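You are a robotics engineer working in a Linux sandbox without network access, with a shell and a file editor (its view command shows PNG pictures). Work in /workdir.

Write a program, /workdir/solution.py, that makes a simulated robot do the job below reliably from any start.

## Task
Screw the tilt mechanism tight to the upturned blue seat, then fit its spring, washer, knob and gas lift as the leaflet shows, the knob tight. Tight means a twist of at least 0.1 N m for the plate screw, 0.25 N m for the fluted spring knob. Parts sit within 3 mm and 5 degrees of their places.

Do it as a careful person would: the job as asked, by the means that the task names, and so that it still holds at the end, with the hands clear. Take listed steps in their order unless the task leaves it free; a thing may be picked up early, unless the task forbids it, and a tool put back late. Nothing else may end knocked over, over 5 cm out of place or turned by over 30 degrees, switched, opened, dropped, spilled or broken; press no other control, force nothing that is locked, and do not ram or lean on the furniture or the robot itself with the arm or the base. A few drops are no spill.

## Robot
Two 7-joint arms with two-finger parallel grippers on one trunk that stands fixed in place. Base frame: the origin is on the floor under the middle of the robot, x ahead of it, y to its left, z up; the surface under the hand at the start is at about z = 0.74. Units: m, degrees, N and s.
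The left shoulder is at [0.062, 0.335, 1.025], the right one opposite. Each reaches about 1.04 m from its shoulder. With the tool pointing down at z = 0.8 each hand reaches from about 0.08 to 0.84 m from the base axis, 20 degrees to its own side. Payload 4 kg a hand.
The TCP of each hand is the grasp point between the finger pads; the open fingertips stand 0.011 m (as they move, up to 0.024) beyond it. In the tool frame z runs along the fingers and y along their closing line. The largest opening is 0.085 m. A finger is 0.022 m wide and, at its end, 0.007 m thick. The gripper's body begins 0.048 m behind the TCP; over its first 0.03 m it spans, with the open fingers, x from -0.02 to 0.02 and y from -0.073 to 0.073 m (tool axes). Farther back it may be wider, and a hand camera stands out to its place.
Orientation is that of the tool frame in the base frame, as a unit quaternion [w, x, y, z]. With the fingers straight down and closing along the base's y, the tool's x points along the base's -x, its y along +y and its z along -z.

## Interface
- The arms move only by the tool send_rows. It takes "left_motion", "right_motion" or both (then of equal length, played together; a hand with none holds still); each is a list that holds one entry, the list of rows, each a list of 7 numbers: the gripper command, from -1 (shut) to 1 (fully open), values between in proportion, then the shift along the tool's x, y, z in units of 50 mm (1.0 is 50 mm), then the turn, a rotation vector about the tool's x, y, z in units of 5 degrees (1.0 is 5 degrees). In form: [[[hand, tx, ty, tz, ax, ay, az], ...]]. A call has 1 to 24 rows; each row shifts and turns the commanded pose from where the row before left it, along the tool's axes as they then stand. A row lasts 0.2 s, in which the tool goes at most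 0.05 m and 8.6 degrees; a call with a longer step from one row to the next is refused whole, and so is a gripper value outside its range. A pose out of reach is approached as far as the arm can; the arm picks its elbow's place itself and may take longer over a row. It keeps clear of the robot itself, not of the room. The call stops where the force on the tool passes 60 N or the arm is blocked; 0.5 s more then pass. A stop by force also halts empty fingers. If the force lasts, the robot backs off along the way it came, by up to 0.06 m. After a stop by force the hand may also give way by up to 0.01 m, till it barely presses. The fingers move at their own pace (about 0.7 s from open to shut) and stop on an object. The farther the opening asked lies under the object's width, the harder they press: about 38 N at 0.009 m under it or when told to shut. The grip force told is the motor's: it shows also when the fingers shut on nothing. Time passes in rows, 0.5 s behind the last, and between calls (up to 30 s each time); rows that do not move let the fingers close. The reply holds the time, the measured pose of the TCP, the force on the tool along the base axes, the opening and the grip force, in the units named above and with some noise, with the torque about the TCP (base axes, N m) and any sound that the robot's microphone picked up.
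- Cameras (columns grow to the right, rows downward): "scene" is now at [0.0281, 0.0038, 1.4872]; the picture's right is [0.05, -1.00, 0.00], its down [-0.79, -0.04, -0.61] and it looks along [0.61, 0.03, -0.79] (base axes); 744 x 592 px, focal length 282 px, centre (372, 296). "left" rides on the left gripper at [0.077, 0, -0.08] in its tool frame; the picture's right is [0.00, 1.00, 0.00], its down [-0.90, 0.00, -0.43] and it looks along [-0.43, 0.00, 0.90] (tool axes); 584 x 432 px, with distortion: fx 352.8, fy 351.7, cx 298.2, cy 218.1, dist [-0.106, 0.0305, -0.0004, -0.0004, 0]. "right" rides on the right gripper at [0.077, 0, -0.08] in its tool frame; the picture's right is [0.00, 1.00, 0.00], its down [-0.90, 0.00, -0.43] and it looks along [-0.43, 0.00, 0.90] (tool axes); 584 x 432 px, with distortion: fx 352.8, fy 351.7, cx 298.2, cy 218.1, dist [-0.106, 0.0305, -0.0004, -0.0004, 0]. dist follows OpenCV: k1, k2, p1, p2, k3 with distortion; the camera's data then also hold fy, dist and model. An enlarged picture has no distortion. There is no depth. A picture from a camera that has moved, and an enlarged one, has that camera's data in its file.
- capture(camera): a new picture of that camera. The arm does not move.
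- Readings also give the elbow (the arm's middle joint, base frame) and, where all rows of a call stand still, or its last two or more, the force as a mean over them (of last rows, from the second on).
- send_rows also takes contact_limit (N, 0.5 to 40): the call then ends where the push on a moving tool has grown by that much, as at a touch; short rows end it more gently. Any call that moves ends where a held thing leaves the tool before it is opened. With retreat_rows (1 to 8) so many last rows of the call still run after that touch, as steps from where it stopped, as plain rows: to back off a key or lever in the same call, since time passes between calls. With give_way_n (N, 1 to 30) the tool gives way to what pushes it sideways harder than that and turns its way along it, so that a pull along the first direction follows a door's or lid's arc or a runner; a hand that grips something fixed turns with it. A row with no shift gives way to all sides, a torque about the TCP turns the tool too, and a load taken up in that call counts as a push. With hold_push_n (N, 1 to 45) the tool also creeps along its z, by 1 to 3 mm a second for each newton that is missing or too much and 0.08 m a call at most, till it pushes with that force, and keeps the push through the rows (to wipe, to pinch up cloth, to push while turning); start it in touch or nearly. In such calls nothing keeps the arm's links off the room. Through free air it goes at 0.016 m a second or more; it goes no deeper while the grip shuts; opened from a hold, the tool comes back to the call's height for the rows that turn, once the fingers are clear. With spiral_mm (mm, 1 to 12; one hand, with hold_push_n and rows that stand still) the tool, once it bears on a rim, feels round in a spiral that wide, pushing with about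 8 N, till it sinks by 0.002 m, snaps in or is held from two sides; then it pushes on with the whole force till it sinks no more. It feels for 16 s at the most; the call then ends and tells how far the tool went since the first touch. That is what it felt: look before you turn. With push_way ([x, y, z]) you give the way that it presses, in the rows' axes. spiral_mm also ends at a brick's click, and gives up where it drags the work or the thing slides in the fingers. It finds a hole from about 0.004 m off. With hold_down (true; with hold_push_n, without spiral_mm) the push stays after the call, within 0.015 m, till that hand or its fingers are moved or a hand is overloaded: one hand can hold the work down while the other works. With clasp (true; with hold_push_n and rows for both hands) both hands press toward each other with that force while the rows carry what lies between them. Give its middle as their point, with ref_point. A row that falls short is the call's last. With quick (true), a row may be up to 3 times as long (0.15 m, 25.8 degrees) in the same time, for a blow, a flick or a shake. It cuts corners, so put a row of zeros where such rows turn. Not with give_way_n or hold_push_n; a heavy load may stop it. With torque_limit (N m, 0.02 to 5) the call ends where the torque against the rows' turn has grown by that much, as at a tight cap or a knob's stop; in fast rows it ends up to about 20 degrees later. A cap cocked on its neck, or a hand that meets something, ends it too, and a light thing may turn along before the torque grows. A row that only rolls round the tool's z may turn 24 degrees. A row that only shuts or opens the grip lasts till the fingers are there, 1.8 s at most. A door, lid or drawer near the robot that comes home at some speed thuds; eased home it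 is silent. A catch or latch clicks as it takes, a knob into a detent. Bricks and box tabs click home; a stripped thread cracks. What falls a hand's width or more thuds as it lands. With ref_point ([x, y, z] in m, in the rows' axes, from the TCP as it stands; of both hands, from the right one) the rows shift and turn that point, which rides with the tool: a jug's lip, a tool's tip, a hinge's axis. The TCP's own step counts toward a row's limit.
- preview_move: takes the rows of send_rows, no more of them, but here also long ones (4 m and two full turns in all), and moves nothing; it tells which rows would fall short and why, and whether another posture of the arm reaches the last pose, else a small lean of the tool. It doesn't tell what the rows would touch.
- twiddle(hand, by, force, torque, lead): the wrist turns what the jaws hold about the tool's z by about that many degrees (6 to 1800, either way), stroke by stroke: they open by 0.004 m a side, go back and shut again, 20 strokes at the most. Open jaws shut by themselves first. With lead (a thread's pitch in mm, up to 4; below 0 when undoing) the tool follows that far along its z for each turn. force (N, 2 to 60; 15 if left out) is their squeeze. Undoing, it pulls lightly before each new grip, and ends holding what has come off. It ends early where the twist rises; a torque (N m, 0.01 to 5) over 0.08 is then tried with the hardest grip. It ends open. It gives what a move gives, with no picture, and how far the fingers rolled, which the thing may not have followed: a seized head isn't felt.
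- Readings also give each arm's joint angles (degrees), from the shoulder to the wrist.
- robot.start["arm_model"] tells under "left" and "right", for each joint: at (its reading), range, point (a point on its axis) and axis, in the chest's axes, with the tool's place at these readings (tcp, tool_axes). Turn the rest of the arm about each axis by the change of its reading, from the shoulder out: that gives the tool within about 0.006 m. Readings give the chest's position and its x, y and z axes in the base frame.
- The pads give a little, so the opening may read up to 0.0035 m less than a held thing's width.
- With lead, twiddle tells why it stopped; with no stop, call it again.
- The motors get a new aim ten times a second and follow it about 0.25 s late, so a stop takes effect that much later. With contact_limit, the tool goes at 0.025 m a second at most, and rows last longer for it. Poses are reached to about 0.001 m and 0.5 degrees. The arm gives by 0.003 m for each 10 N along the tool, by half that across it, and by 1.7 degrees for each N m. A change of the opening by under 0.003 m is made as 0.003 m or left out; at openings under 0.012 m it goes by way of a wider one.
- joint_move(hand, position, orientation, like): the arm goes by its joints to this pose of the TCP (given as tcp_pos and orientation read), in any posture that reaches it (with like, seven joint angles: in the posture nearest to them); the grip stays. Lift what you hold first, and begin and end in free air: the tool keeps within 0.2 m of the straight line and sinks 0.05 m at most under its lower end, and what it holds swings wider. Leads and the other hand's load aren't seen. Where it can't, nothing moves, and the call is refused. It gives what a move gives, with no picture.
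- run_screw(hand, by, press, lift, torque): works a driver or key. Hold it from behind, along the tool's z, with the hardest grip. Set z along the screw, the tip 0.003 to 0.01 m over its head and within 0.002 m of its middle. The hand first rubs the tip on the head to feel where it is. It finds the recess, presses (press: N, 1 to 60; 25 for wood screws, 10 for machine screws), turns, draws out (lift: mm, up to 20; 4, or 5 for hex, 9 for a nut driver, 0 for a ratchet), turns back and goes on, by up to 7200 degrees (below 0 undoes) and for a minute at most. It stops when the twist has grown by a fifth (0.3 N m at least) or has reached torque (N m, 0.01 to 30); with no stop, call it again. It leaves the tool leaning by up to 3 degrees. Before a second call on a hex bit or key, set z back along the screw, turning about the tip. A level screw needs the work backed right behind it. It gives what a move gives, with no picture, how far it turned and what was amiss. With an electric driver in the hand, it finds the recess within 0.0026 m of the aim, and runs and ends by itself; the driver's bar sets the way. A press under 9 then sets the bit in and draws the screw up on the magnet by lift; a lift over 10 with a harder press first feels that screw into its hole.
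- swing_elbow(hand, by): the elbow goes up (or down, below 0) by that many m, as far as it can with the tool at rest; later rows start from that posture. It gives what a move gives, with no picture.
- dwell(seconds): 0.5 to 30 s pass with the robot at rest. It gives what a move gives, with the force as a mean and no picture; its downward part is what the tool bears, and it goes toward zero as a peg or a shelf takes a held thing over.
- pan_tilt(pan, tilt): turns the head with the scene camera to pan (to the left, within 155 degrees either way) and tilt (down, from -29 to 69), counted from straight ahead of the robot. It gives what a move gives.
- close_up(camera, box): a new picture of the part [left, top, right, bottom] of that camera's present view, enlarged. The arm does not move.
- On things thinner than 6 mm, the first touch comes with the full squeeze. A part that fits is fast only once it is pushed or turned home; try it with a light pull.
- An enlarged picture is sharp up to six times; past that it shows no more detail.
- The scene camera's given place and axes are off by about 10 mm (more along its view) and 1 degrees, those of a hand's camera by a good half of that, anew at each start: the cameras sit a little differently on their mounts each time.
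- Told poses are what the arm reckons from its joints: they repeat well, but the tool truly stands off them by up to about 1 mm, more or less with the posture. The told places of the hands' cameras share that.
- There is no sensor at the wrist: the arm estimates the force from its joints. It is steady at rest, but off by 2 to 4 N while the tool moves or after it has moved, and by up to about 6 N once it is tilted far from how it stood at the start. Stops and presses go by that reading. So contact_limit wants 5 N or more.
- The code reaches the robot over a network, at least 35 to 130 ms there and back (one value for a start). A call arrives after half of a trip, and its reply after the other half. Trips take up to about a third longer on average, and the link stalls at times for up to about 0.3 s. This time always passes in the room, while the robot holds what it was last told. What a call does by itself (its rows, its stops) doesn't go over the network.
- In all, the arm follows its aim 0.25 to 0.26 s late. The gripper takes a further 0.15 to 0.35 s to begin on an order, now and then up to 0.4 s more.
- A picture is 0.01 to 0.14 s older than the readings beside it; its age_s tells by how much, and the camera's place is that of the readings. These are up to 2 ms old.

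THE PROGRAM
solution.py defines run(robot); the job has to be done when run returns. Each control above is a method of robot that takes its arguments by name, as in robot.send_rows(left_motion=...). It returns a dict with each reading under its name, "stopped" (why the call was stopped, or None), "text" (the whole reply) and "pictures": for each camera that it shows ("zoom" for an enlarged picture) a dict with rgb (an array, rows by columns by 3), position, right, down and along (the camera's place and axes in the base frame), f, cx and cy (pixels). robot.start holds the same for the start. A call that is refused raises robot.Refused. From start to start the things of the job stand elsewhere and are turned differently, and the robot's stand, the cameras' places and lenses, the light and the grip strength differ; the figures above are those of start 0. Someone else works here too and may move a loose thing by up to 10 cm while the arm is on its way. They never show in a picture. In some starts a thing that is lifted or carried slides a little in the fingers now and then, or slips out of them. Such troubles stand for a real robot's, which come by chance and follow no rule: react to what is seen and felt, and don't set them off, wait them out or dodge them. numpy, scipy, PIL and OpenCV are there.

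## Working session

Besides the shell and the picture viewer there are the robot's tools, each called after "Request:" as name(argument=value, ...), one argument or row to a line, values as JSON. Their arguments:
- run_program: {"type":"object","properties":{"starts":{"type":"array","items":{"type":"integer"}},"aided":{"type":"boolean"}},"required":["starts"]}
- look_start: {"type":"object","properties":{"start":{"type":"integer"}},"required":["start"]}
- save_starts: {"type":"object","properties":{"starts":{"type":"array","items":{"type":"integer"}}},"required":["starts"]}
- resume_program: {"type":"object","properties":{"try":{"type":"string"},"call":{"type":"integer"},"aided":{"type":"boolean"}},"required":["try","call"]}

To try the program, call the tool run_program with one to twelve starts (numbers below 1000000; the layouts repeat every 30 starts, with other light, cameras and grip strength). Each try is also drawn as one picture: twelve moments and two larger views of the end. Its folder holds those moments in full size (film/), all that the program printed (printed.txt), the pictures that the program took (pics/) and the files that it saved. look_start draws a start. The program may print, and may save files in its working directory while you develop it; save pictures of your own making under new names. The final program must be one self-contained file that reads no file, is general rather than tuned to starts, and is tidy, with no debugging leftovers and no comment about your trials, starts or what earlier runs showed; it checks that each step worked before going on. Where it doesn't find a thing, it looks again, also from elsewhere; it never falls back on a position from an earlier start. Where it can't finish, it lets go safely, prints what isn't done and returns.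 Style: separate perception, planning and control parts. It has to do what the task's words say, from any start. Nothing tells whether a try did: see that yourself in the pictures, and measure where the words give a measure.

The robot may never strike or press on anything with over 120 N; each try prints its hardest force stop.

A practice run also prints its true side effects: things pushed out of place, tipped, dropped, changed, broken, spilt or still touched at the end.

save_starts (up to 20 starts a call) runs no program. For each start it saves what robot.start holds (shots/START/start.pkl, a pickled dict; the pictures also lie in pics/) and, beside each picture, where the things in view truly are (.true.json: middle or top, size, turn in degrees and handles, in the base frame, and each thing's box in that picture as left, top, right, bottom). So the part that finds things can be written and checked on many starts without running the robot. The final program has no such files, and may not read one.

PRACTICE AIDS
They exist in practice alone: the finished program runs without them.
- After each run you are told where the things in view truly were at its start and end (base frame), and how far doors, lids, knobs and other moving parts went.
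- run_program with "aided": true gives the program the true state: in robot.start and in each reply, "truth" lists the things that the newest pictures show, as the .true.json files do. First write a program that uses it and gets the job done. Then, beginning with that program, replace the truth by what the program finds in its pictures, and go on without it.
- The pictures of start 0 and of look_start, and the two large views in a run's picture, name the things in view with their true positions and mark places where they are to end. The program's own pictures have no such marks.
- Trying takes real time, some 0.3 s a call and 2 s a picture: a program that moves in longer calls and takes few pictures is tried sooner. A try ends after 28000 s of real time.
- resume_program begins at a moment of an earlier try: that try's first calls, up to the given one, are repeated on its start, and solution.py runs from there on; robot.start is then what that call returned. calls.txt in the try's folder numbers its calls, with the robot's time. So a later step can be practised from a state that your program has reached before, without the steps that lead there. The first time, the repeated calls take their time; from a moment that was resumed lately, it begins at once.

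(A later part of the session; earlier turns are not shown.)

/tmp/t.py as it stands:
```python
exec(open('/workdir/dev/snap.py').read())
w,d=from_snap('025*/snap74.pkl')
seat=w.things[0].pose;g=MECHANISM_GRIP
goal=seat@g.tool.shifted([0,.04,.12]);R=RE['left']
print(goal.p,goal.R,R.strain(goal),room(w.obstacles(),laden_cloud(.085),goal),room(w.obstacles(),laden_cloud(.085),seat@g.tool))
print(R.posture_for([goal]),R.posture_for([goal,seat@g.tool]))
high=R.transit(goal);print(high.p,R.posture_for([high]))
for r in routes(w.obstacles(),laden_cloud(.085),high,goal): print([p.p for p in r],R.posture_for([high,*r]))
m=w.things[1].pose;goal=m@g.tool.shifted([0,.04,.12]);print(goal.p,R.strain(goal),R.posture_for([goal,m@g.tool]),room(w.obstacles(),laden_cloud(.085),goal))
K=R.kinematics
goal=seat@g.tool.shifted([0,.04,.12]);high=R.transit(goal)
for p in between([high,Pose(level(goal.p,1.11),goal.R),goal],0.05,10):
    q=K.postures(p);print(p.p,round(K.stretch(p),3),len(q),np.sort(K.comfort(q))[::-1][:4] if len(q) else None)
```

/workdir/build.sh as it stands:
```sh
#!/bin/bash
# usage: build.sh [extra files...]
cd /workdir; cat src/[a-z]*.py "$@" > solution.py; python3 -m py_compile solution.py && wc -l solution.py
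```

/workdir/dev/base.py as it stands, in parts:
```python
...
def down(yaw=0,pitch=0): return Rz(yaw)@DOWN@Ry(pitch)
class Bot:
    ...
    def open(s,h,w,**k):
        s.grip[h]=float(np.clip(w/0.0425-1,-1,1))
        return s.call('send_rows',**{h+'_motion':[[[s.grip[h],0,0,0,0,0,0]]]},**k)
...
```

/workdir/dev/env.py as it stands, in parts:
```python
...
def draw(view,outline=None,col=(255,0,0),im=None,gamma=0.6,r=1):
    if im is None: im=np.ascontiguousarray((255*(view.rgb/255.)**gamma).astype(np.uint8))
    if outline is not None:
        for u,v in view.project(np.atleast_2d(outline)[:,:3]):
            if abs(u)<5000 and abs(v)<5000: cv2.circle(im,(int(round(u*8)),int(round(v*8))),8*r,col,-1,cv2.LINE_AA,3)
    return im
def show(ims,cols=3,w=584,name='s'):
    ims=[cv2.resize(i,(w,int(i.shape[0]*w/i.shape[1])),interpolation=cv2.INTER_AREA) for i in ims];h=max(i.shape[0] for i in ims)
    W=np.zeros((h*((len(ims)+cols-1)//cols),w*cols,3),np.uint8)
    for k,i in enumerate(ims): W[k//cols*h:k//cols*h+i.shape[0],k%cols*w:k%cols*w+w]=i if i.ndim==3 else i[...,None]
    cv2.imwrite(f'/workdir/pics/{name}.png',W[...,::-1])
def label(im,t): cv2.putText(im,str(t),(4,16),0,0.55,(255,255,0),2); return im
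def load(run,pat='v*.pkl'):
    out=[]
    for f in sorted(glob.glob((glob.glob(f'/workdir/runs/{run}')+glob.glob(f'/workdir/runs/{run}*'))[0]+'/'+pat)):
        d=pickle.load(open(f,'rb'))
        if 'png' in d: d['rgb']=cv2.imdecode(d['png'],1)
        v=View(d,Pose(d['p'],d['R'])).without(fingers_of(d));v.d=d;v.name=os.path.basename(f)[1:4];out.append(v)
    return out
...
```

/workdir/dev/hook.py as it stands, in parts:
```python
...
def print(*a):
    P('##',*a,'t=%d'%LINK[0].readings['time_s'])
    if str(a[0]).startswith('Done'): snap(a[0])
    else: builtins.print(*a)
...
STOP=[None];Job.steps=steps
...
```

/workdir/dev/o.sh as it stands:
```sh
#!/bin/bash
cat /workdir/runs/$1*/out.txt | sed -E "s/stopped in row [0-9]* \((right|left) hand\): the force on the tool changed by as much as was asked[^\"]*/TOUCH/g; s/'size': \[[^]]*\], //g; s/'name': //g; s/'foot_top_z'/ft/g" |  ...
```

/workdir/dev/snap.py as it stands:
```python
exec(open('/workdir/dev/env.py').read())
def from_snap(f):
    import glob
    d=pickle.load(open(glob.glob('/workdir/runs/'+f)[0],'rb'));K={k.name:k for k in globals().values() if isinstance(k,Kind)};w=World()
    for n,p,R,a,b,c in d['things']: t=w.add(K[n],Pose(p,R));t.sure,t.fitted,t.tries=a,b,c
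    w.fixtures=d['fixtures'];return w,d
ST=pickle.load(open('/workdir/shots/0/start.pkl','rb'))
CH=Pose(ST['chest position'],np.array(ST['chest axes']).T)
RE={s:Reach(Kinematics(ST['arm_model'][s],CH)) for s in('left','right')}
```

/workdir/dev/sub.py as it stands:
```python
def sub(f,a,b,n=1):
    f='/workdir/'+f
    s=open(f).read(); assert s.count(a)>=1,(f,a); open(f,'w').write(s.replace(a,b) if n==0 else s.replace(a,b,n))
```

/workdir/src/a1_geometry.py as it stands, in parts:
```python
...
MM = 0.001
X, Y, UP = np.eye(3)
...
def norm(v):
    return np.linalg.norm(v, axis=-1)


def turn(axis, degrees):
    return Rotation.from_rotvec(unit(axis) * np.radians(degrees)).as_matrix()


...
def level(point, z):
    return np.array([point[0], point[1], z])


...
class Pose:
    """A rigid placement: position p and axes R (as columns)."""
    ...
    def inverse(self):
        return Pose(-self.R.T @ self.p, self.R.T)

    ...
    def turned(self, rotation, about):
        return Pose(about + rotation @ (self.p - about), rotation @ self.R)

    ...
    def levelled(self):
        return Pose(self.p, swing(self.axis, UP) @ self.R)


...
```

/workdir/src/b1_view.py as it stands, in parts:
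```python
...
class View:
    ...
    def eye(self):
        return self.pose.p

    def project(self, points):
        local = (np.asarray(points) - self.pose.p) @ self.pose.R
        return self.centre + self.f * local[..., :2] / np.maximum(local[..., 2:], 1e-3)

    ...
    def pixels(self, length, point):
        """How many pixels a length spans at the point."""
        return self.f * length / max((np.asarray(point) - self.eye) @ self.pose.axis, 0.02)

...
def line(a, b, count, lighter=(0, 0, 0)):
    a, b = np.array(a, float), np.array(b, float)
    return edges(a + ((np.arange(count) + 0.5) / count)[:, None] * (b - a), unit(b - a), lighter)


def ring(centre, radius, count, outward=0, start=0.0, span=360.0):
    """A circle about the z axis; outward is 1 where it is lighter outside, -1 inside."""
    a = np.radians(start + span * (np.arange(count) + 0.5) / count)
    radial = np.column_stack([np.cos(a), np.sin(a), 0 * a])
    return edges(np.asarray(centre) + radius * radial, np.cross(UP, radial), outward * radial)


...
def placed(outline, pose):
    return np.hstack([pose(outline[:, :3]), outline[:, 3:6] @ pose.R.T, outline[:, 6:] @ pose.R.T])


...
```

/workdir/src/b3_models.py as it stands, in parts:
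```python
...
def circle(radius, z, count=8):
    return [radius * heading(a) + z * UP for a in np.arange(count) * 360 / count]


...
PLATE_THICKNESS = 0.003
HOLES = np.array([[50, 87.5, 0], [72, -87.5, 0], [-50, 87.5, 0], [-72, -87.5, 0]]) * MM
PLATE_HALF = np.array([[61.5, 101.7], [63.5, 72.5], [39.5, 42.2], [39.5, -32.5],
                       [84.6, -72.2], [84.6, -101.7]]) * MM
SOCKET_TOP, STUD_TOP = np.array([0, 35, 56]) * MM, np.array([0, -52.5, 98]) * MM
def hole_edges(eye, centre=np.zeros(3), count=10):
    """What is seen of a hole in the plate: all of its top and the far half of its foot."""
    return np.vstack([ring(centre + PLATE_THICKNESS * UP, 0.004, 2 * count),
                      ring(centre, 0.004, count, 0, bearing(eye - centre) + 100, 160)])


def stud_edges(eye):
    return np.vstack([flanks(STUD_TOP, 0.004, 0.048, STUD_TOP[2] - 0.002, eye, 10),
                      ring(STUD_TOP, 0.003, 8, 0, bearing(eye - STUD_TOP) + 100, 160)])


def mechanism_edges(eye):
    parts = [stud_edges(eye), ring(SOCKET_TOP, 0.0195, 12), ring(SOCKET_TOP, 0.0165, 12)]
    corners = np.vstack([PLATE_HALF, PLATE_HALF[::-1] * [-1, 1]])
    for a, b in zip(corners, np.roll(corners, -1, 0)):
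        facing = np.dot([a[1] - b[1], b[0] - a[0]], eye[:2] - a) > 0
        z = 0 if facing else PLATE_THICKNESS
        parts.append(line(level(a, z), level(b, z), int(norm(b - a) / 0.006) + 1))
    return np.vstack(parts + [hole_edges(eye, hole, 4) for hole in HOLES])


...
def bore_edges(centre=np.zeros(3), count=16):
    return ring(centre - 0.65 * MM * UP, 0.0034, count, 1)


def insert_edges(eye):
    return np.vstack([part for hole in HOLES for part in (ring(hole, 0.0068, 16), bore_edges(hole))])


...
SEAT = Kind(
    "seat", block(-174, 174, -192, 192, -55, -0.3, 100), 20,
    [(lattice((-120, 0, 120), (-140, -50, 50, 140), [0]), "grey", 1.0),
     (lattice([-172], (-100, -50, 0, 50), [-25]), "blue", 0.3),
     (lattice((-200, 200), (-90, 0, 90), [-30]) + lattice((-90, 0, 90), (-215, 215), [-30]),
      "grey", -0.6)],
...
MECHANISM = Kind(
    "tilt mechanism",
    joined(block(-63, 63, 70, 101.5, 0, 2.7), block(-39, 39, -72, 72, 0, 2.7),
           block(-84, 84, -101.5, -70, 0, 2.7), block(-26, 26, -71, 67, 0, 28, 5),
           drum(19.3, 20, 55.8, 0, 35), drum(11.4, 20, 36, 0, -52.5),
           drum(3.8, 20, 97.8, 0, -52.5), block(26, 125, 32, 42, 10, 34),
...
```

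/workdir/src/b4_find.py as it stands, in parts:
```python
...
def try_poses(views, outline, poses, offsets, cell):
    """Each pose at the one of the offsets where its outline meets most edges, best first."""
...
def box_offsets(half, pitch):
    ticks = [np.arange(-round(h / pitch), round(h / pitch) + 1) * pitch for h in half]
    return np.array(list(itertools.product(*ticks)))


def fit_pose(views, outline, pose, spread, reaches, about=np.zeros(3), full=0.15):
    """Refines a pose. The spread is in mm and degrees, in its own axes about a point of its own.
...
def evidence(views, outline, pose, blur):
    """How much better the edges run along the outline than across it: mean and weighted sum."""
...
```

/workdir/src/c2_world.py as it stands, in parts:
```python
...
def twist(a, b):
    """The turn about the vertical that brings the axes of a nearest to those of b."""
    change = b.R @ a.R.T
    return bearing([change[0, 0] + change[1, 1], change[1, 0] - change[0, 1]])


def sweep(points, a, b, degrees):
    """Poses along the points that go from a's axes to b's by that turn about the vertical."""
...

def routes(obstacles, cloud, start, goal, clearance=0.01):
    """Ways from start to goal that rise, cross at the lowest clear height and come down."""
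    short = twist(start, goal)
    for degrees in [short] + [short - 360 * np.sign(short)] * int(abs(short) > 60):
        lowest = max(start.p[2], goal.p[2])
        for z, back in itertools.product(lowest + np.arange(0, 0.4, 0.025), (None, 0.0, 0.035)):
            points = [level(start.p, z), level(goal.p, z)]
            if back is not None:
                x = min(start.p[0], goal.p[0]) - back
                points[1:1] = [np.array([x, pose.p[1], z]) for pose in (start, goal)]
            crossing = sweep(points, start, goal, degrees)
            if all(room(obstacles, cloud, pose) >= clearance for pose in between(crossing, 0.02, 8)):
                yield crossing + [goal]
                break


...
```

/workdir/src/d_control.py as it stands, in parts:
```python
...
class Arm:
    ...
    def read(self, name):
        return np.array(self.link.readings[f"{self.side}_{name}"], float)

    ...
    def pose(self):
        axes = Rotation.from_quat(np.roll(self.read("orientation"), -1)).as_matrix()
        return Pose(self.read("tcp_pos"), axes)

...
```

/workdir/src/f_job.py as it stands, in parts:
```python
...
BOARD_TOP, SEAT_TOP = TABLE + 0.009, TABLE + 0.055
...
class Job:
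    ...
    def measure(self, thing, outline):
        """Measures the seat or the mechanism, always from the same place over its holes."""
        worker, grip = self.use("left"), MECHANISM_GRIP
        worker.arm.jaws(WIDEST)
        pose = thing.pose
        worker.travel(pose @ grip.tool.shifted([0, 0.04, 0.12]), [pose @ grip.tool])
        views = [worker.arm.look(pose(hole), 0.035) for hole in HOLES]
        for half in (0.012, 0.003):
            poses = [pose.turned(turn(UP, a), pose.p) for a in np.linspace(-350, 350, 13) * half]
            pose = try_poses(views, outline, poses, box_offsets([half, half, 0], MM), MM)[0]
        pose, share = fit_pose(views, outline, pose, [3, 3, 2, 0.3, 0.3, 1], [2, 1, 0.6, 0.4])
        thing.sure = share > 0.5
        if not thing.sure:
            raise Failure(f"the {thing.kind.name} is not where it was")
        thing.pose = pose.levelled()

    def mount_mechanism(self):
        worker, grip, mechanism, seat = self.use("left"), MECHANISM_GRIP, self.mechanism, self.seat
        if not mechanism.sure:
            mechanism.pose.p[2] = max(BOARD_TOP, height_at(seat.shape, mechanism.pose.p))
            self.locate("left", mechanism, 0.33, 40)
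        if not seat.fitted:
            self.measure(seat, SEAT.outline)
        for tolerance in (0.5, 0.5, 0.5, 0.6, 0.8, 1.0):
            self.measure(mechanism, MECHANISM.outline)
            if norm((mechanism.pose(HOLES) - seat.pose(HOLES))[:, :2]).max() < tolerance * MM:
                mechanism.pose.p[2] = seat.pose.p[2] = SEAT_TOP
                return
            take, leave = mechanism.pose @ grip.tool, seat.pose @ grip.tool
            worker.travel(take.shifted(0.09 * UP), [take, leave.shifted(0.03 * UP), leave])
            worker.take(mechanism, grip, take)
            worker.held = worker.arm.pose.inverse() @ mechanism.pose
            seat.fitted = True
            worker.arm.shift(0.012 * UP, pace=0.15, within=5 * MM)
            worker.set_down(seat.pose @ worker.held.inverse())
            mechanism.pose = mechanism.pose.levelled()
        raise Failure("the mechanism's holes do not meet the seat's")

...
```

```bash
cd /workdir && python3 - <<'E'
exec(open('dev/sub.py').read())
sub('src/c2_world.py','''def routes(obstacles, cloud, start, goal, clearance=0.01):
    """Ways from start to goal that rise, cross at the lowest clear height and come down."""
    short = twist(start, goal)
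    for degrees in [short] + [short - 360 * np.sign(short)] * int(abs(short) > 60):
        lowest = max(start.p[2], goal.p[2])
        for z, back in itertools.product(lowest + np.arange(0, 0.4, 0.025), (None, 0.0, 0.035)):
            points = [level(start.p, z), level(goal.p, z)]
            if back is not None:
                x = min(start.p[0], goal.p[0]) - back
                points[1:1] = [np.array([x, pose.p[1], z]) for pose in (start, goal)]
            crossing = sweep(points, start, goal, degrees)
''','''def routes(obstacles, cloud, start, goal):
    """Ways from start to goal that rise, cross as low as is clear and come down."""
    short = twist(start, goal)
    turns = [short] + [short - 360 * np.sign(short)] * int(abs(short) > 60)
    near = norm(start.p - goal.p) < 0.07 and abs(short) < 20
    heights = min(start.p[2], goal.p[2]) + np.arange(0, 0.45, 0.02)
    for degrees, clearance in itertools.product(turns, [0.004] if near else [0.022, 0.009]):
        for z, back in itertools.product(heights, (None, 0.0, 0.035)):
            points = [level(pose.p, max(pose.p[2], z)) for pose in (start, goal)]
            if back is not None:
                x = min(start.p[0], goal.p[0]) - back
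                points[1:1] = [np.array([x, *point[1:]]) for point in points]
            crossing = sweep(points, start, goal, degrees)
''')
E
./build.sh dev/hook.py; python3 /tmp/t.py | sed -n 5,9p
cat > dev/res.sh <<'E'
#!/bin/bash
# usage: res.sh RUNDIRGLOB CALL STEP [STOP]
cd /workdir; f=$(ls -d /workdir/runs/$1*/snap$2.pkl)
echo "RESUME=('$f',$3);STOP[0]=${4:-None}" > /tmp/res.py; ./build.sh dev/hook.py /tmp/res.py
E
chmod +x dev/res.sh; dev/res.sh 025 74 1
```

```text
2225 solution.py
[0.4423 0.0925 1.11  ] [-0.1587  0.3655 -0.869   1.357   0.1128  1.4121 -2.24  ]
[array([0.4423, 0.0925, 1.11  ]), array([0.6468, 0.061 , 0.9428]), array([0.6468, 0.061 , 0.9428])] [ 0.2747  0.2638 -0.202   1.3727 -0.1359  1.4165 -2.0239]
[array([0.4423, 0.0925, 1.11  ]), array([0.6468, 0.061 , 0.9428]), array([0.6468, 0.061 , 0.9428])] [ 0.2747  0.2638 -0.202   1.3727 -0.1359  1.4165 -2.0239]
[0.568  0.3942 0.8968] 0.0 [-0.0338  0.6612  0.3659  1.4709 -0.4604  1.1577 -1.0239] 0.03
[0.4423 0.0925 1.11  ] 0.572 38 [36.2742 36.197  36.1891 36.093 ]
2226 solution.py
```

Request:
resume_program(
  try="025_start22",
  call=74,
  aided=true,
)

```text
start 22: the program ran to its end; ended at 586 s after 119 calls; force stops 0; side effects: none; picture: runs/026_start22/film.png
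truly, at the start (base frame, m): blue task seat middle [0.648, 0.034, 0.767], turned -90.0 degrees; small tilt mechanism middle [0.608, 0.367, 0.798], turned -90.0 degrees; tilt spring middle [0.568, -0.231, 0.77], turned -90.0 degrees; spring washer middle [0.568, -0.351, 0.762], turned -90.0 degrees; short gas lift middle [0.753, 0.314, 0.871], turned -90.0 degrees; plate screw middle [0.503, -0.225, 0.761], turned -90.0 degrees; plate screw middle [0.542, -0.3, 0.753], turned 132.0 degrees; plate screw middle [0.647, -0.405, 0.744], turned 25.0 degrees; plate screw middle [0.503, -0.357, 0.761], turned -90.0 degrees; fluted spring knob middle [0.633, -0.291, 0.771], turned -90.0 degrees; electric cross screwdriver middle [0.756, -0.248, 0.899], turned -90.0 degrees; knob board middle [0.578, -0.291, 0.753], turned -90.0 degrees; cross screwdriver middle [0.757, -0.334, 0.841], turned -90.0 degrees; way bar (green end pushed in: it drives in; red: o middle [0.752, -0.248, 0.848], slid to 0.005 (shut -0.005, open 0.005); electric cross screwdriver shaft middle [0.757, -0.248, 0.795], turned to -0.1 degrees (shut 0.0, open 360.0); tool block middle [0.757, -0.291, 0.775], turned -90.0 degrees
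truly, at the end (base frame, m): blue task seat middle [0.648, 0.034, 0.767], turned -90.0 degrees; small tilt mechanism middle [0.608, 0.367, 0.798], turned -90.0 degrees; tilt spring middle [0.568, -0.231, 0.77], turned -90.0 degrees; spring washer middle [0.568, -0.351, 0.762], turned -90.0 degrees; short gas lift middle [0.753, 0.314, 0.871], turned -90.0 degrees; plate screw middle [0.503, -0.225, 0.761], turned -90.0 degrees; plate screw middle [0.542, -0.3, 0.753], turned 132.0 degrees; plate screw middle [0.503, -0.357, 0.761], turned -90.0 degrees; fluted spring knob middle [0.633, -0.291, 0.771], turned -90.0 degrees
truly, parts that move: way bar (green end pushed in: it drives in; red: o slides from -5 (shut) to 5 (open) mm: 5 at the start, 5 to 5 on the way, 5 at the end; electric cross screwdriver shaft turns from 0 (shut) to 360 (open) degrees: -0.1 at the start, -0.1 to -0.1 on the way, -0.1 at the end
Mishap: the tilt mechanism is not where it was.
Mishap: the tilt mechanism is not where it was.
Mishap: the tilt mechanism is not where it was.
Mishap: the tilt mechanism is not where it was.
Mishap: the tilt mechanism is not where it was.
Gave up: the tilt mechanism is not where it was. Not done: putting the mechanism on the seat; finding the small parts; screwing the mechanism tight; fitting the spring; fitting the washer; fitting the knob; tightening the knob; fitting the gas lift.
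```

```bash
cd /workdir && dev/o.sh 026 220; cat > dev/fits.py <<'E'
# usage: fits.py RUN v1 v2 ... : shows the views with last fitted outlines
exec(open('/workdir/dev/env.py').read())
run=sys.argv[1];ids=[];cols=3;w=584;raw=False
for a in sys.argv[2:]:
    if a.startswith('c'): cols=int(a[1:])
    elif a.startswith('w'): w=int(a[1:])
    elif a=='raw': raw=True
    elif '-' in a: ids+=list(range(int(a.split('-')[0]),int(a.split('-')[1])+1))
    else: ids.append(int(a))
d=(glob.glob(f'/workdir/runs/{run}')+glob.glob(f'/workdir/runs/{run}*'))[0]
F=pickle.load(open(d+'/fits.pkl','rb')) if os.path.exists(d+'/fits.pkl') else []
ims=[]
for i in ids:
    v=load(run,'v%03d.pkl'%i)[0];im=draw(v)
    if not raw:
        for f in [f for f in F if f[0]==i][-1:]: draw(v,f[1],im=im,r=2 if w<500 else 1)
    ims.append(label(im,'%d %s'%(i,v.d['tag'])))
show(ims,min(cols,len(ims)),w)
E
python3 dev/fits.py 026 1-8 c4 w440
```

```text
86 measure seat v4 [647.2 32.1 795.1] 0.05 err [-0.8 -1.9 0.4] tilt 0/0
95 ## Mishap: the tilt mechanism is not where it was. t=206
101 level tilt mechanism v9-10 [566.9 366.6 749.0] 0.0 q 0.75 err [-1.1 -0.4 -0.1] tilt 0/0
109 measure seat v14 [647.2 32.0 794.8] -0.00 err [-0.8 -2.0 0.2] tilt 0/0
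118 ## Mishap: the tilt mechanism is not where it was. t=290
125 level tilt mechanism v19-20 [567.1 366.7 749.0] -0.0 q 0.75 err [-0.9 -0.3 -0.1] tilt 0/0
133 measure seat v24 [647.3 32.4 794.7] 0.01 err [-0.7 -1.6 0.1] tilt 0/0
142 ## Mishap: the tilt mechanism is not where it was. t=377
149 level tilt mechanism v29-30 [567.2 366.7 749.0] -0.0 q 0.75 err [-0.8 -0.3 -0.1] tilt 0/0
159 measure seat v34 [647.3 32.1 795.1] 0.05 err [-0.7 -1.9 0.4] tilt 0/0
167 ## Mishap: the tilt mechanism is not where it was. t=465
173 level tilt mechanism v39-40 [567.1 366.6 749.0] 0.0 q 0.74 err [-0.9 -0.4 -0.1] tilt 0/0
182 measure seat v44 [647.4 32.1 794.8] -0.01 err [-0.6 -1.9 0.2] tilt 0/0
190 ## Mishap: the tilt mechanism is not where it was. t=552
190 ## Gave up: the tilt mechanism is not where it was. Not done: putting the mechanism on the seat; finding the small parts; screwing the mechanism tight; fitting the spring; fitting the washer; fitting the knob; tighte
```

View /workdir/pics/s.png

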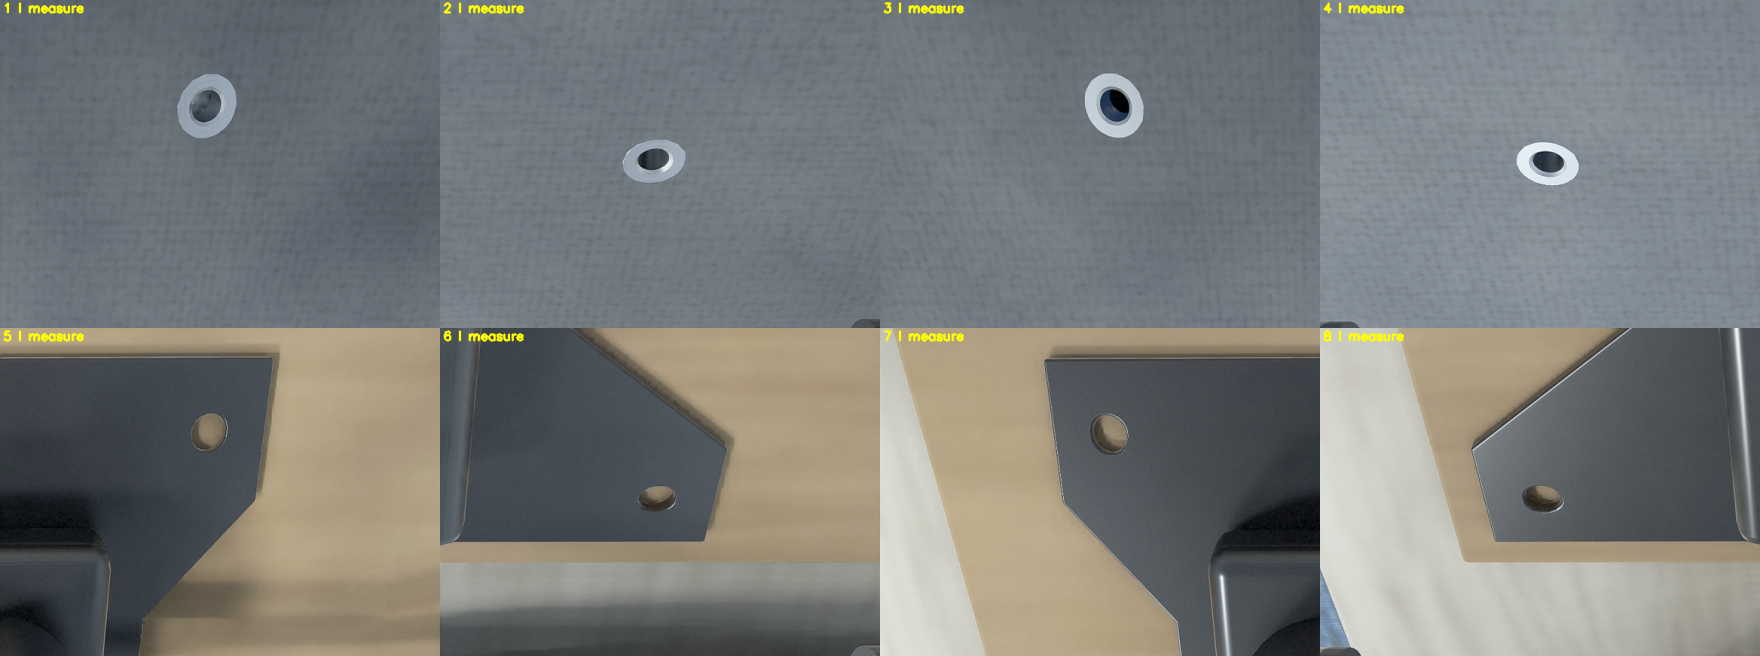

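```bash
cd /workdir && cat > /tmp/t.py <<'E'
exec(open('/workdir/dev/env.py').read())
V=load('026')
def plate_edges(eye,spacing=0.002):
    corners = np.vstack([PLATE_HALF, PLATE_HALF[::-1] * [-1, 1]]);parts=[]
    for a, b in zip(corners, np.roll(corners, -1, 0)):
        facing = np.dot([a[1] - b[1], b[0] - a[0]], eye[:2] - a) > 0
        z = 0 if facing else PLATE_THICKNESS
        parts.append(line(level(a, z), level(b, z), int(norm(b - a) / spacing) + 1))
    return np.vstack(parts)
def holes(eye): return np.vstack([hole_edges(eye,h) for h in HOLES])
def both(eye): return np.vstack([holes(eye),plate_edges(eye,0.004)])
for name,outline in (('holes',holes),('both',both)):
  for k in (4,14,24):
    views=V[k:k+4];pose=Pose([.571,.364,.749],turn(UP,1.5))
    t=time.time()
    for half in (0.012, 0.003):
            poses = [pose.turned(turn(UP, a), pose.p) for a in np.linspace(-350, 350, 13) * half]
            pose = try_poses(views, outline, poses, box_offsets([half, half, 0], MM), MM)[0]
    pose, share = fit_pose(views, outline, pose, [3, 3, 2, 0.3, 0.3, 1], [2, 1, 0.6, 0.4])
    print(name,pose.p*1000,pose.yaw,pose.tilt,share,evidence(views,outline,pose,0.25*MM),time.time()-t)
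show([draw(v,placed(outline(pose.inverse()(v.eye)),pose)) for v in views],2,584)
views=V[0:4];pose=Pose([.6472,.0321,.795]);pose,_=fit_pose(views, SEAT.outline, pose, [3, 3, 2, 0.3, 0.3, 1], [2, 1, 0.6, 0.4]);print(pose.p,pose.tilt,evidence(views,SEAT.outline,pose,0.25*MM))
E
python3 /tmp/t.py
```

```text
holes [567.8797 366.1355 749.1765] -0.08407618715465545 0.2115622222254382 0.3125 (np.float64(0.6815843465303675), np.float64(7.466382428742005)) 0.3087484836578369
holes [567.7142 365.789  748.6846] -0.015646188997379466 0.09081068751668746 0.4270833333333333 (np.float64(0.7082212375590463), np.float64(7.758174950306293)) 0.3023035526275635
holes [567.9005 365.8801 748.8367] 0.029427467043500202 0.08526513378634856 0.4427083333333333 (np.float64(0.7205270669717261), np.float64(7.8929785574689975)) 0.24951982498168945
both [567.688  366.4111 749.66  ] 0.022486429771877103 0.1596344337458255 0.34612341772151894 (np.float64(0.8046042096820669), np.float64(12.998778820956415)) 0.21976852416992188
both [567.7842 366.1974 749.0629] -0.05310688196448673 0.18667968604611762 0.3837025316455696 (np.float64(0.80918116137908), np.float64(13.072721738564544)) 0.21562910079956055
both [567.8567 366.3756 749.4448] 0.02208316105948339 0.24155111221404324 0.33623417721518983 (np.float64(0.8085757712454253), np.float64(13.037892553619812)) 0.21983027458190918
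[0.6472 0.0321 0.7951] 0.04355431867710048 (np.float64(0.8075209121385036), np.float64(9.136056206769315))
```

View /workdir/pics/s.png

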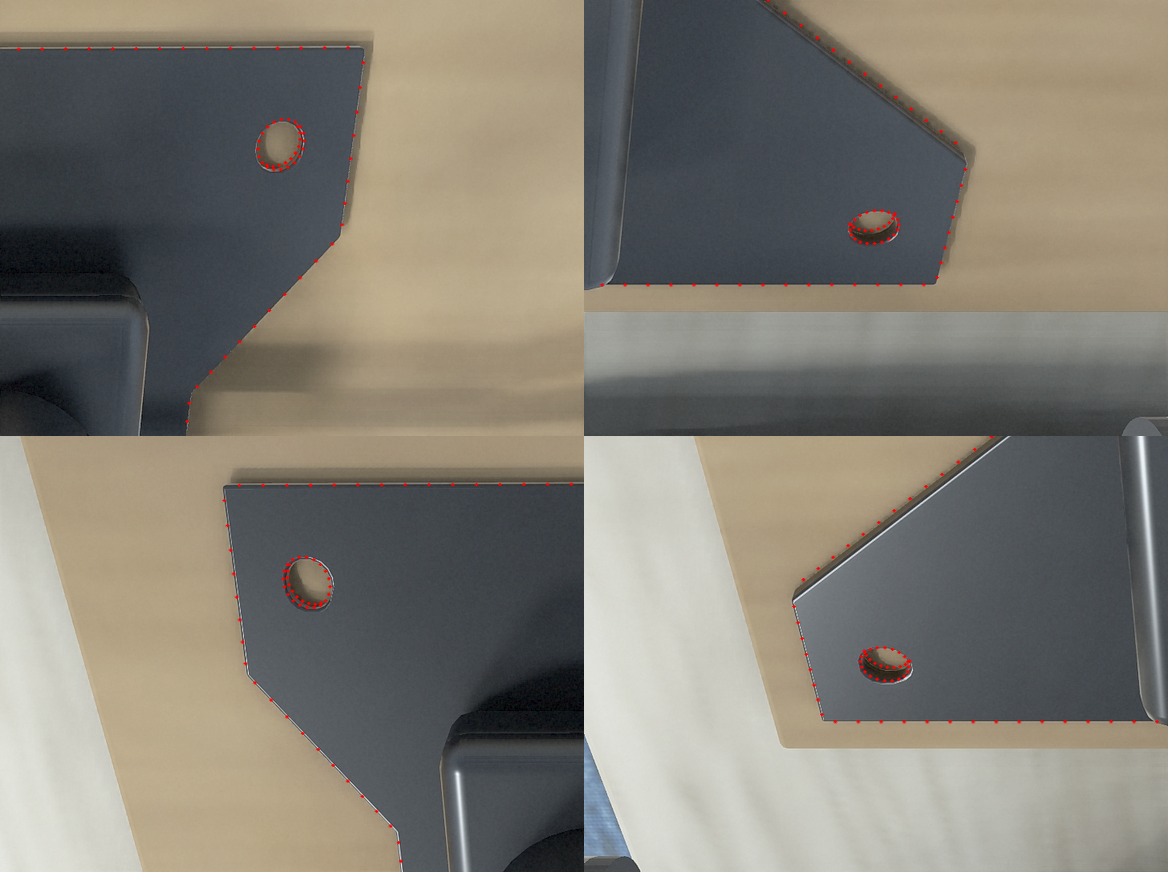

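```bash
cd /workdir && python3 - <<'E'
exec(open('dev/sub.py').read())
sub('src/b3_models.py','''def mechanism_edges(eye):
    parts = [stud_edges(eye), ring(SOCKET_TOP, 0.0195, 12), ring(SOCKET_TOP, 0.0165, 12)]
    corners = np.vstack([PLATE_HALF, PLATE_HALF[::-1] * [-1, 1]])
    for a, b in zip(corners, np.roll(corners, -1, 0)):
        facing = np.dot([a[1] - b[1], b[0] - a[0]], eye[:2] - a) > 0
        z = 0 if facing else PLATE_THICKNESS
        parts.append(line(level(a, z), level(b, z), int(norm(b - a) / 0.006) + 1))
    return np.vstack(parts + [hole_edges(eye, hole, 4) for hole in HOLES])
''','''def plate_edges(eye, count=10):
    parts = [hole_edges(eye, hole, count) for hole in HOLES]
    corners = np.vstack([PLATE_HALF, PLATE_HALF[::-1] * [-1, 1]])
    for a, b in zip(corners, np.roll(corners, -1, 0)):
        facing = np.dot([a[1] - b[1], b[0] - a[0]], eye[:2] - a) > 0
        z = 0 if facing else PLATE_THICKNESS
        parts.append(line(level(a, z), level(b, z), int(norm(b - a) / 0.006) + 1))
    return np.vstack(parts)


def mechanism_edges(eye):
    return np.vstack([plate_edges(eye, 4), stud_edges(eye),
                      ring(SOCKET_TOP, 0.0195, 12), ring(SOCKET_TOP, 0.0165, 12)])
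''')
sub('src/f_job.py','''        pose, share = fit_pose(views, outline, pose, [3, 3, 2, 0.3, 0.3, 1], [2, 1, 0.6, 0.4])
        thing.sure = share > 0.5
''','''        pose, _ = fit_pose(views, outline, pose, [3, 3, 0.05, 0, 0, 1], [2, 1, 0.6, 0.4])
        thing.sure = evidence(views, outline, pose, 0.25 * MM)[0] > 0.4
''')
sub('src/f_job.py','self.measure(mechanism, MECHANISM.outline)','self.measure(mechanism, plate_edges)')
sub('src/f_job.py','''        thing.pose = pose.levelled()
''','''        thing.pose = Pose(level(pose.p, thing.pose.p[2]), turn(UP, pose.yaw))
''')
sub('src/f_job.py','''            mechanism.pose = mechanism.pose.levelled()
''','''            mechanism.pose = Pose(level(mechanism.pose.p, SEAT_TOP), turn(UP, mechanism.pose.yaw))
''')
sub('src/f_job.py','''                mechanism.pose.p[2] = seat.pose.p[2] = SEAT_TOP
''','')
E
dev/res.sh 025 74 1
```

```text
2230 solution.py
```

Request:
resume_program(
  try="025_start22",
  call=74,
  aided=true,
)

```text
start 22: the program ran to its end; ended at 870 s after 232 calls; force stops 0; side effects: none; picture: runs/027_start22/film.png
truly, at the start (base frame, m): blue task seat middle [0.648, 0.034, 0.767], turned -90.0 degrees; small tilt mechanism middle [0.608, 0.367, 0.798], turned -90.0 degrees; tilt spring middle [0.568, -0.231, 0.77], turned -90.0 degrees; spring washer middle [0.568, -0.351, 0.762], turned -90.0 degrees; short gas lift middle [0.753, 0.314, 0.871], turned -90.0 degrees; plate screw middle [0.503, -0.225, 0.761], turned -90.0 degrees; plate screw middle [0.542, -0.3, 0.753], turned 132.0 degrees; plate screw middle [0.647, -0.405, 0.744], turned 25.0 degrees; plate screw middle [0.503, -0.357, 0.761], turned -90.0 degrees; fluted spring knob middle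 [0.633, -0.291, 0.771], turned -90.0 degrees; electric cross screwdriver middle [0.756, -0.248, 0.899], turned -90.0 degrees; knob board middle [0.578, -0.291, 0.753], turned -90.0 degrees; cross screwdriver middle [0.757, -0.334, 0.841], turned -90.0 degrees; way bar (green end pushed in: it drives in; red: o middle [0.752, -0.248, 0.848], slid to 0.005 (shut -0.005, open 0.005); electric cross screwdriver shaft middle [0.757, -0.248, 0.795], turned to -0.1 degrees (shut 0.0, open 360.0); tool block middle [0.757, -0.291, 0.775], turned -90.0 degrees
truly, at the end (base frame, m): blue task seat middle [0.648, 0.034, 0.767], turned -90.0 degrees; small tilt mechanism middle [0.688, 0.032, 0.844], turned -90.0 degrees; tilt spring middle [0.568, -0.231, 0.77], turned -90.0 degrees; spring washer middle [0.568, -0.351, 0.762], turned -90.0 degrees; short gas lift middle [0.753, 0.314, 0.871], turned -90.0 degrees; plate screw middle [0.503, -0.225, 0.761], turned -90.0 degrees; plate screw middle [0.542, -0.3, 0.753], turned 132.0 degrees; plate screw middle [0.503, -0.357, 0.761], turned -90.0 degrees; fluted spring knob middle [0.633, -0.291, 0.771], turned -90.0 degrees
truly, parts that move: way bar (green end pushed in: it drives in; red: o slides from -5 (shut) to 5 (open) mm: 5 at the start, 5 to 5 on the way, 5 at the end; electric cross screwdriver shaft turns from 0 (shut) to 360 (open) degrees: -0.1 at the start, -0.1 to -0.1 on the way, -0.1 at the end
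Mishap: there is no place to look from.
Mishap: there is no place to look from.
Mishap: there is no place to look from.
Mishap: there is no place to look from.
Mishap: there is no place to look from.
Gave up: there is no place to look from. Not done: finding the small parts; screwing the mechanism tight; fitting the spring; fitting the washer; fitting the knob; tightening the knob; fitting the gas lift.
```

```bash
cd /workdir && dev/o.sh 027 220; python3 dev/fits.py 027 9-16 c4 w440 raw
```

```text
86 measure seat v4 [647.5 32.2 795.0] 0.05 err [-0.5 -1.8 0.4] tilt 0/0
94 measure tilt mechanism v8 [567.7 366.3 749.0] 0.01 err [-0.3 -0.7 -0.1] tilt 0/0
104  took tilt mechanism op [57.9] off [-0.3 0.3 -0.7] F [ 1.3 -0.1  3.9]
115   lower to [792.0] foot [648.4 32.0 794.9] F [-3.6  0.7  2.6]
125 measure tilt mechanism v12 [648.3 32.0 795.0] -0.12 err [-0.7 -1.1 -0.1] tilt 0/0
135  took tilt mechanism op [57.9] off [-0.3 0.4 -0.9] F [-2.6 -0.1  1.8]
141   lower to [792.0] foot [647.1 32.0 794.8] F [ 0.1 -1.  -3.2]
151 measure tilt mechanism v16 [647.6 31.9 795.0] -0.04 err [-0.4 -0.1 -0.1] tilt 0/0
151 ## Done: putting the mechanism on the seat. t=312
169 round knob v21-23 [632.8 -291.0 770.4] from [8.2 -2.7 0.3] q 0.67 err [-0.2 -0.0 -0.6] tilt 0/0
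177 round spring v24-26 [568.1 -230.9 770.1] from [0.9 0.2 7.7] q 0.78 err [0.1 0.1 0.1] tilt 0/0
186 round washer v27-29 [567.8 -351.0 762.4] from [-1.9 3.3 -1.2] q 0.84 err [-0.2 -0.0 0.4] tilt 0/0
195 round screw v30-32 [542.0 -300.5 753.2] from [-3.0 -8.2 0.3] q 0.46 err [-0.0 -0.5 0.2] tilt 80/81
204 round screw v33-35 [647.3 -406.4 743.9] from [-0.3 4.6 1.1] q 0.35 err [0.3 -1.4 -0.1] tilt 74/81
214 round screw v36-38 [502.3 -355.0 761.4] from [0.6 -1.8 1.3] q 0.43 err [-0.7 2.0 0.4] tilt 13/0
222 round screw v39-41 [501.7 -222.7 761.2] from [1.2 -2.1 1.5] q 0.43 err [-1.3 2.3 0.2] tilt 15/0
222 ## Mishap: there is no place to look from. t=574
237 round screw v46-48 [647.0 -405.7 745.6] from [-0.1 4.0 -0.6] q 0.28 err [0.0 -0.7 1.6] tilt 68/81
237 ## Mishap: there is no place to look from. t=634
253 round screw v53-55 [647.3 -406.7 742.9] from [-0.4 1.9 2.1] q 0.32 err [0.3 -1.7 -1.1] tilt 74/81
253 ## Mishap: there is no place to look from. t=696
268 round screw v60-62 [647.4 -406.7 743.9] from [-0.5 4.9 1.1] q 0.32 err [0.4 -1.7 -0.1] tilt 73/81
278 round screw v63-65 [564.4 -380.8 751.5] from [-1.5 9.1 2.0] q 0.12 err [61.4 -23.8 -9.5] tilt 82/0
278 ## Mishap: there is no place to look from. t=779
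293 round screw v70-72 [647.0 -406.3 745.0] from [-0.0 4.6 0.0] q 0.34 err [-0.0 -1.3 1.0] tilt 74/81
303 round screw v73-75 [572.1 -378.9 750.8] from [-6.2 7.2 2.7] q 0.13 err [69.1 -21.9 -10.2] tilt 82/0
303 ## Mishap: there is no place to look from. t=857
303 ## Gave up: there is no place to look from. Not done: finding the small parts; screwing the mechanism tight; fitting the spring; fitting the washer; fitting the knob; tightening the knob; fitting the gas lift. t=857
```

View /workdir/pics/s.png

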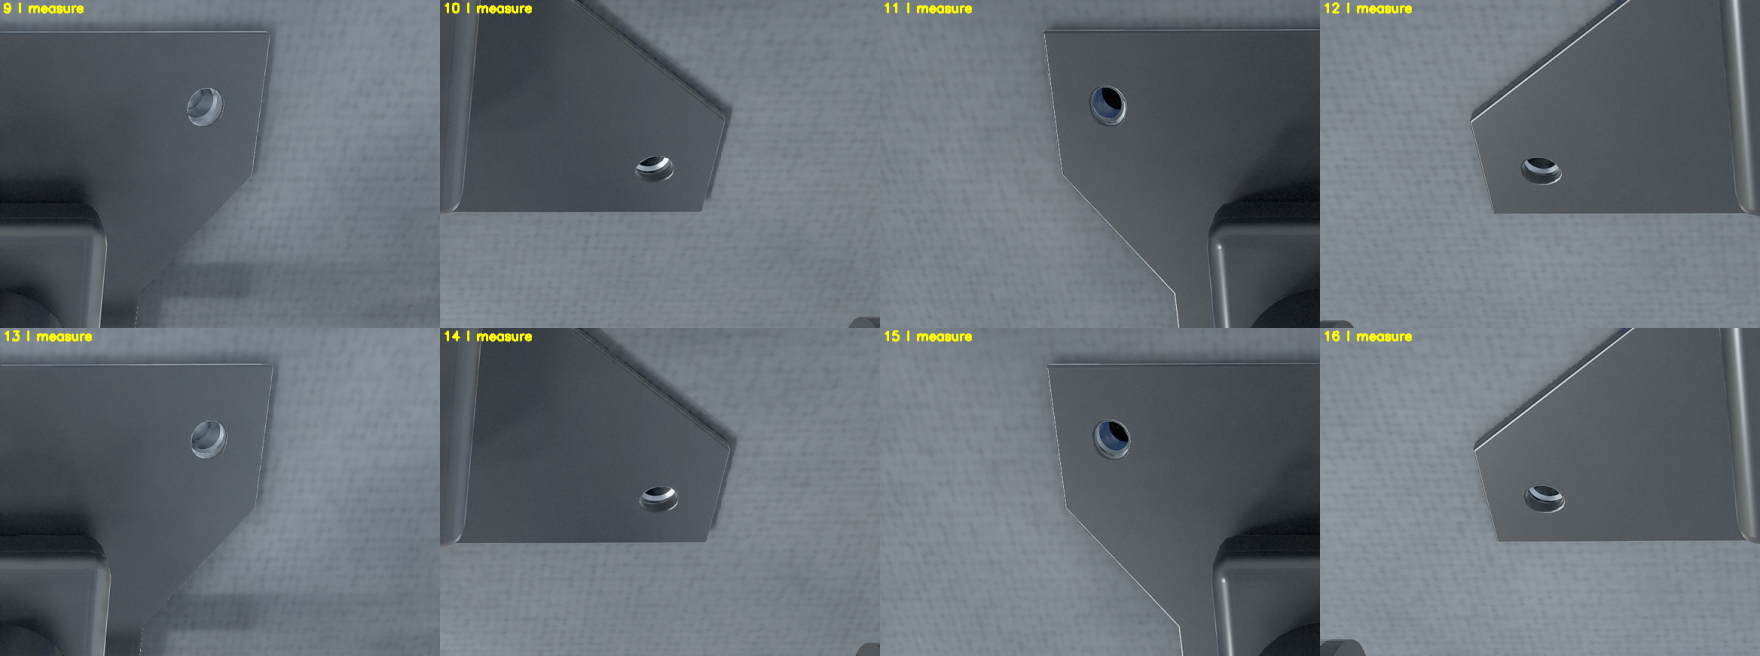

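```bash
cd /workdir && cat > /tmp/t.py <<'E'
exec(open('/workdir/dev/env.py').read())
V=load('027','v00*.pkl')+load('027','v01*.pkl')
seat=Pose([.6475,.0322,.795],turn(UP,.05));m=Pose([.6476,.0319,.795],turn(UP,-.04));m0=Pose([.5677,.3663,.749])
def crop(v,c,outs,half=0.009,S=400):
    uv=v.project(c);r=v.pixels(half,c);s=S/2/r
    M=np.array([[s,0,S/2-s*uv[0]],[0,s,S/2-s*uv[1]]])
    im=cv2.warpAffine(draw(v),M,(S,S),flags=cv2.INTER_CUBIC)
    for o,col in outs:
        for p in v.project(o[:,:3]): cv2.circle(im,tuple(np.round((M@np.r_[p,1])*8).astype(int)),12,col,-1,cv2.LINE_AA,3)
    return im
ims=[]
for k,h in enumerate(HOLES): ims.append(crop(V[k],seat(h),[(placed(insert_edges(0),seat),(0,255,0))]))
for k,h in enumerate(HOLES): v=V[4+k];ims.append(crop(v,m0(h),[(placed(hole_edges(m0.inverse()(v.eye),h),m0),(255,0,0))]))
for k,h in enumerate(HOLES): v=V[12+k];ims.append(crop(v,m(h),[(placed(hole_edges(m.inverse()(v.eye),h),m),(255,0,0)),(placed(bore_edges(h),seat),(0,255,0))]))
show(ims,4,400)
print([t for t in V[12].d['truth'] if 'seat' in t['name'] or 'mech' in t['name']]);print(V[0].eye,V[12].eye)
E
python3 /tmp/t.py
```

```text
[{'name': 'blue task seat', 'centre': [0.648, 0.034, 0.767], 'size': [0.383, 0.348, 0.055], 'yaw': -90.0, 'tilt': 0, 'foot_top_z': [0.74, 0.795]}, {'name': 'small tilt mechanism', 'centre': [0.688, 0.032, 0.844], 'size': [0.204, 0.25, 0.098], 'yaw': -90.0, 'tilt': 0, 'foot_top_z': [0.795, 0.893]}, {'name': 'seat leaflet', 'centre': [0.953, 0.035, 0.873], 'size': [0.42, 0.193, 0.265], 'yaw': -90.0, 'tilt': 0, 'foot_top_z': [0.74, 1.005]}, {'name': 'mechanism board', 'centre': [0.638, 0.369, 0.764], 'size': [0.23, 0.33, 0.049], 'yaw': -90.0, 'tilt': 0, 'foot_top_z': [0.74, 0.789]}]
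[0.6467 0.1549 0.9975] [0.647  0.1541 0.9979]
```

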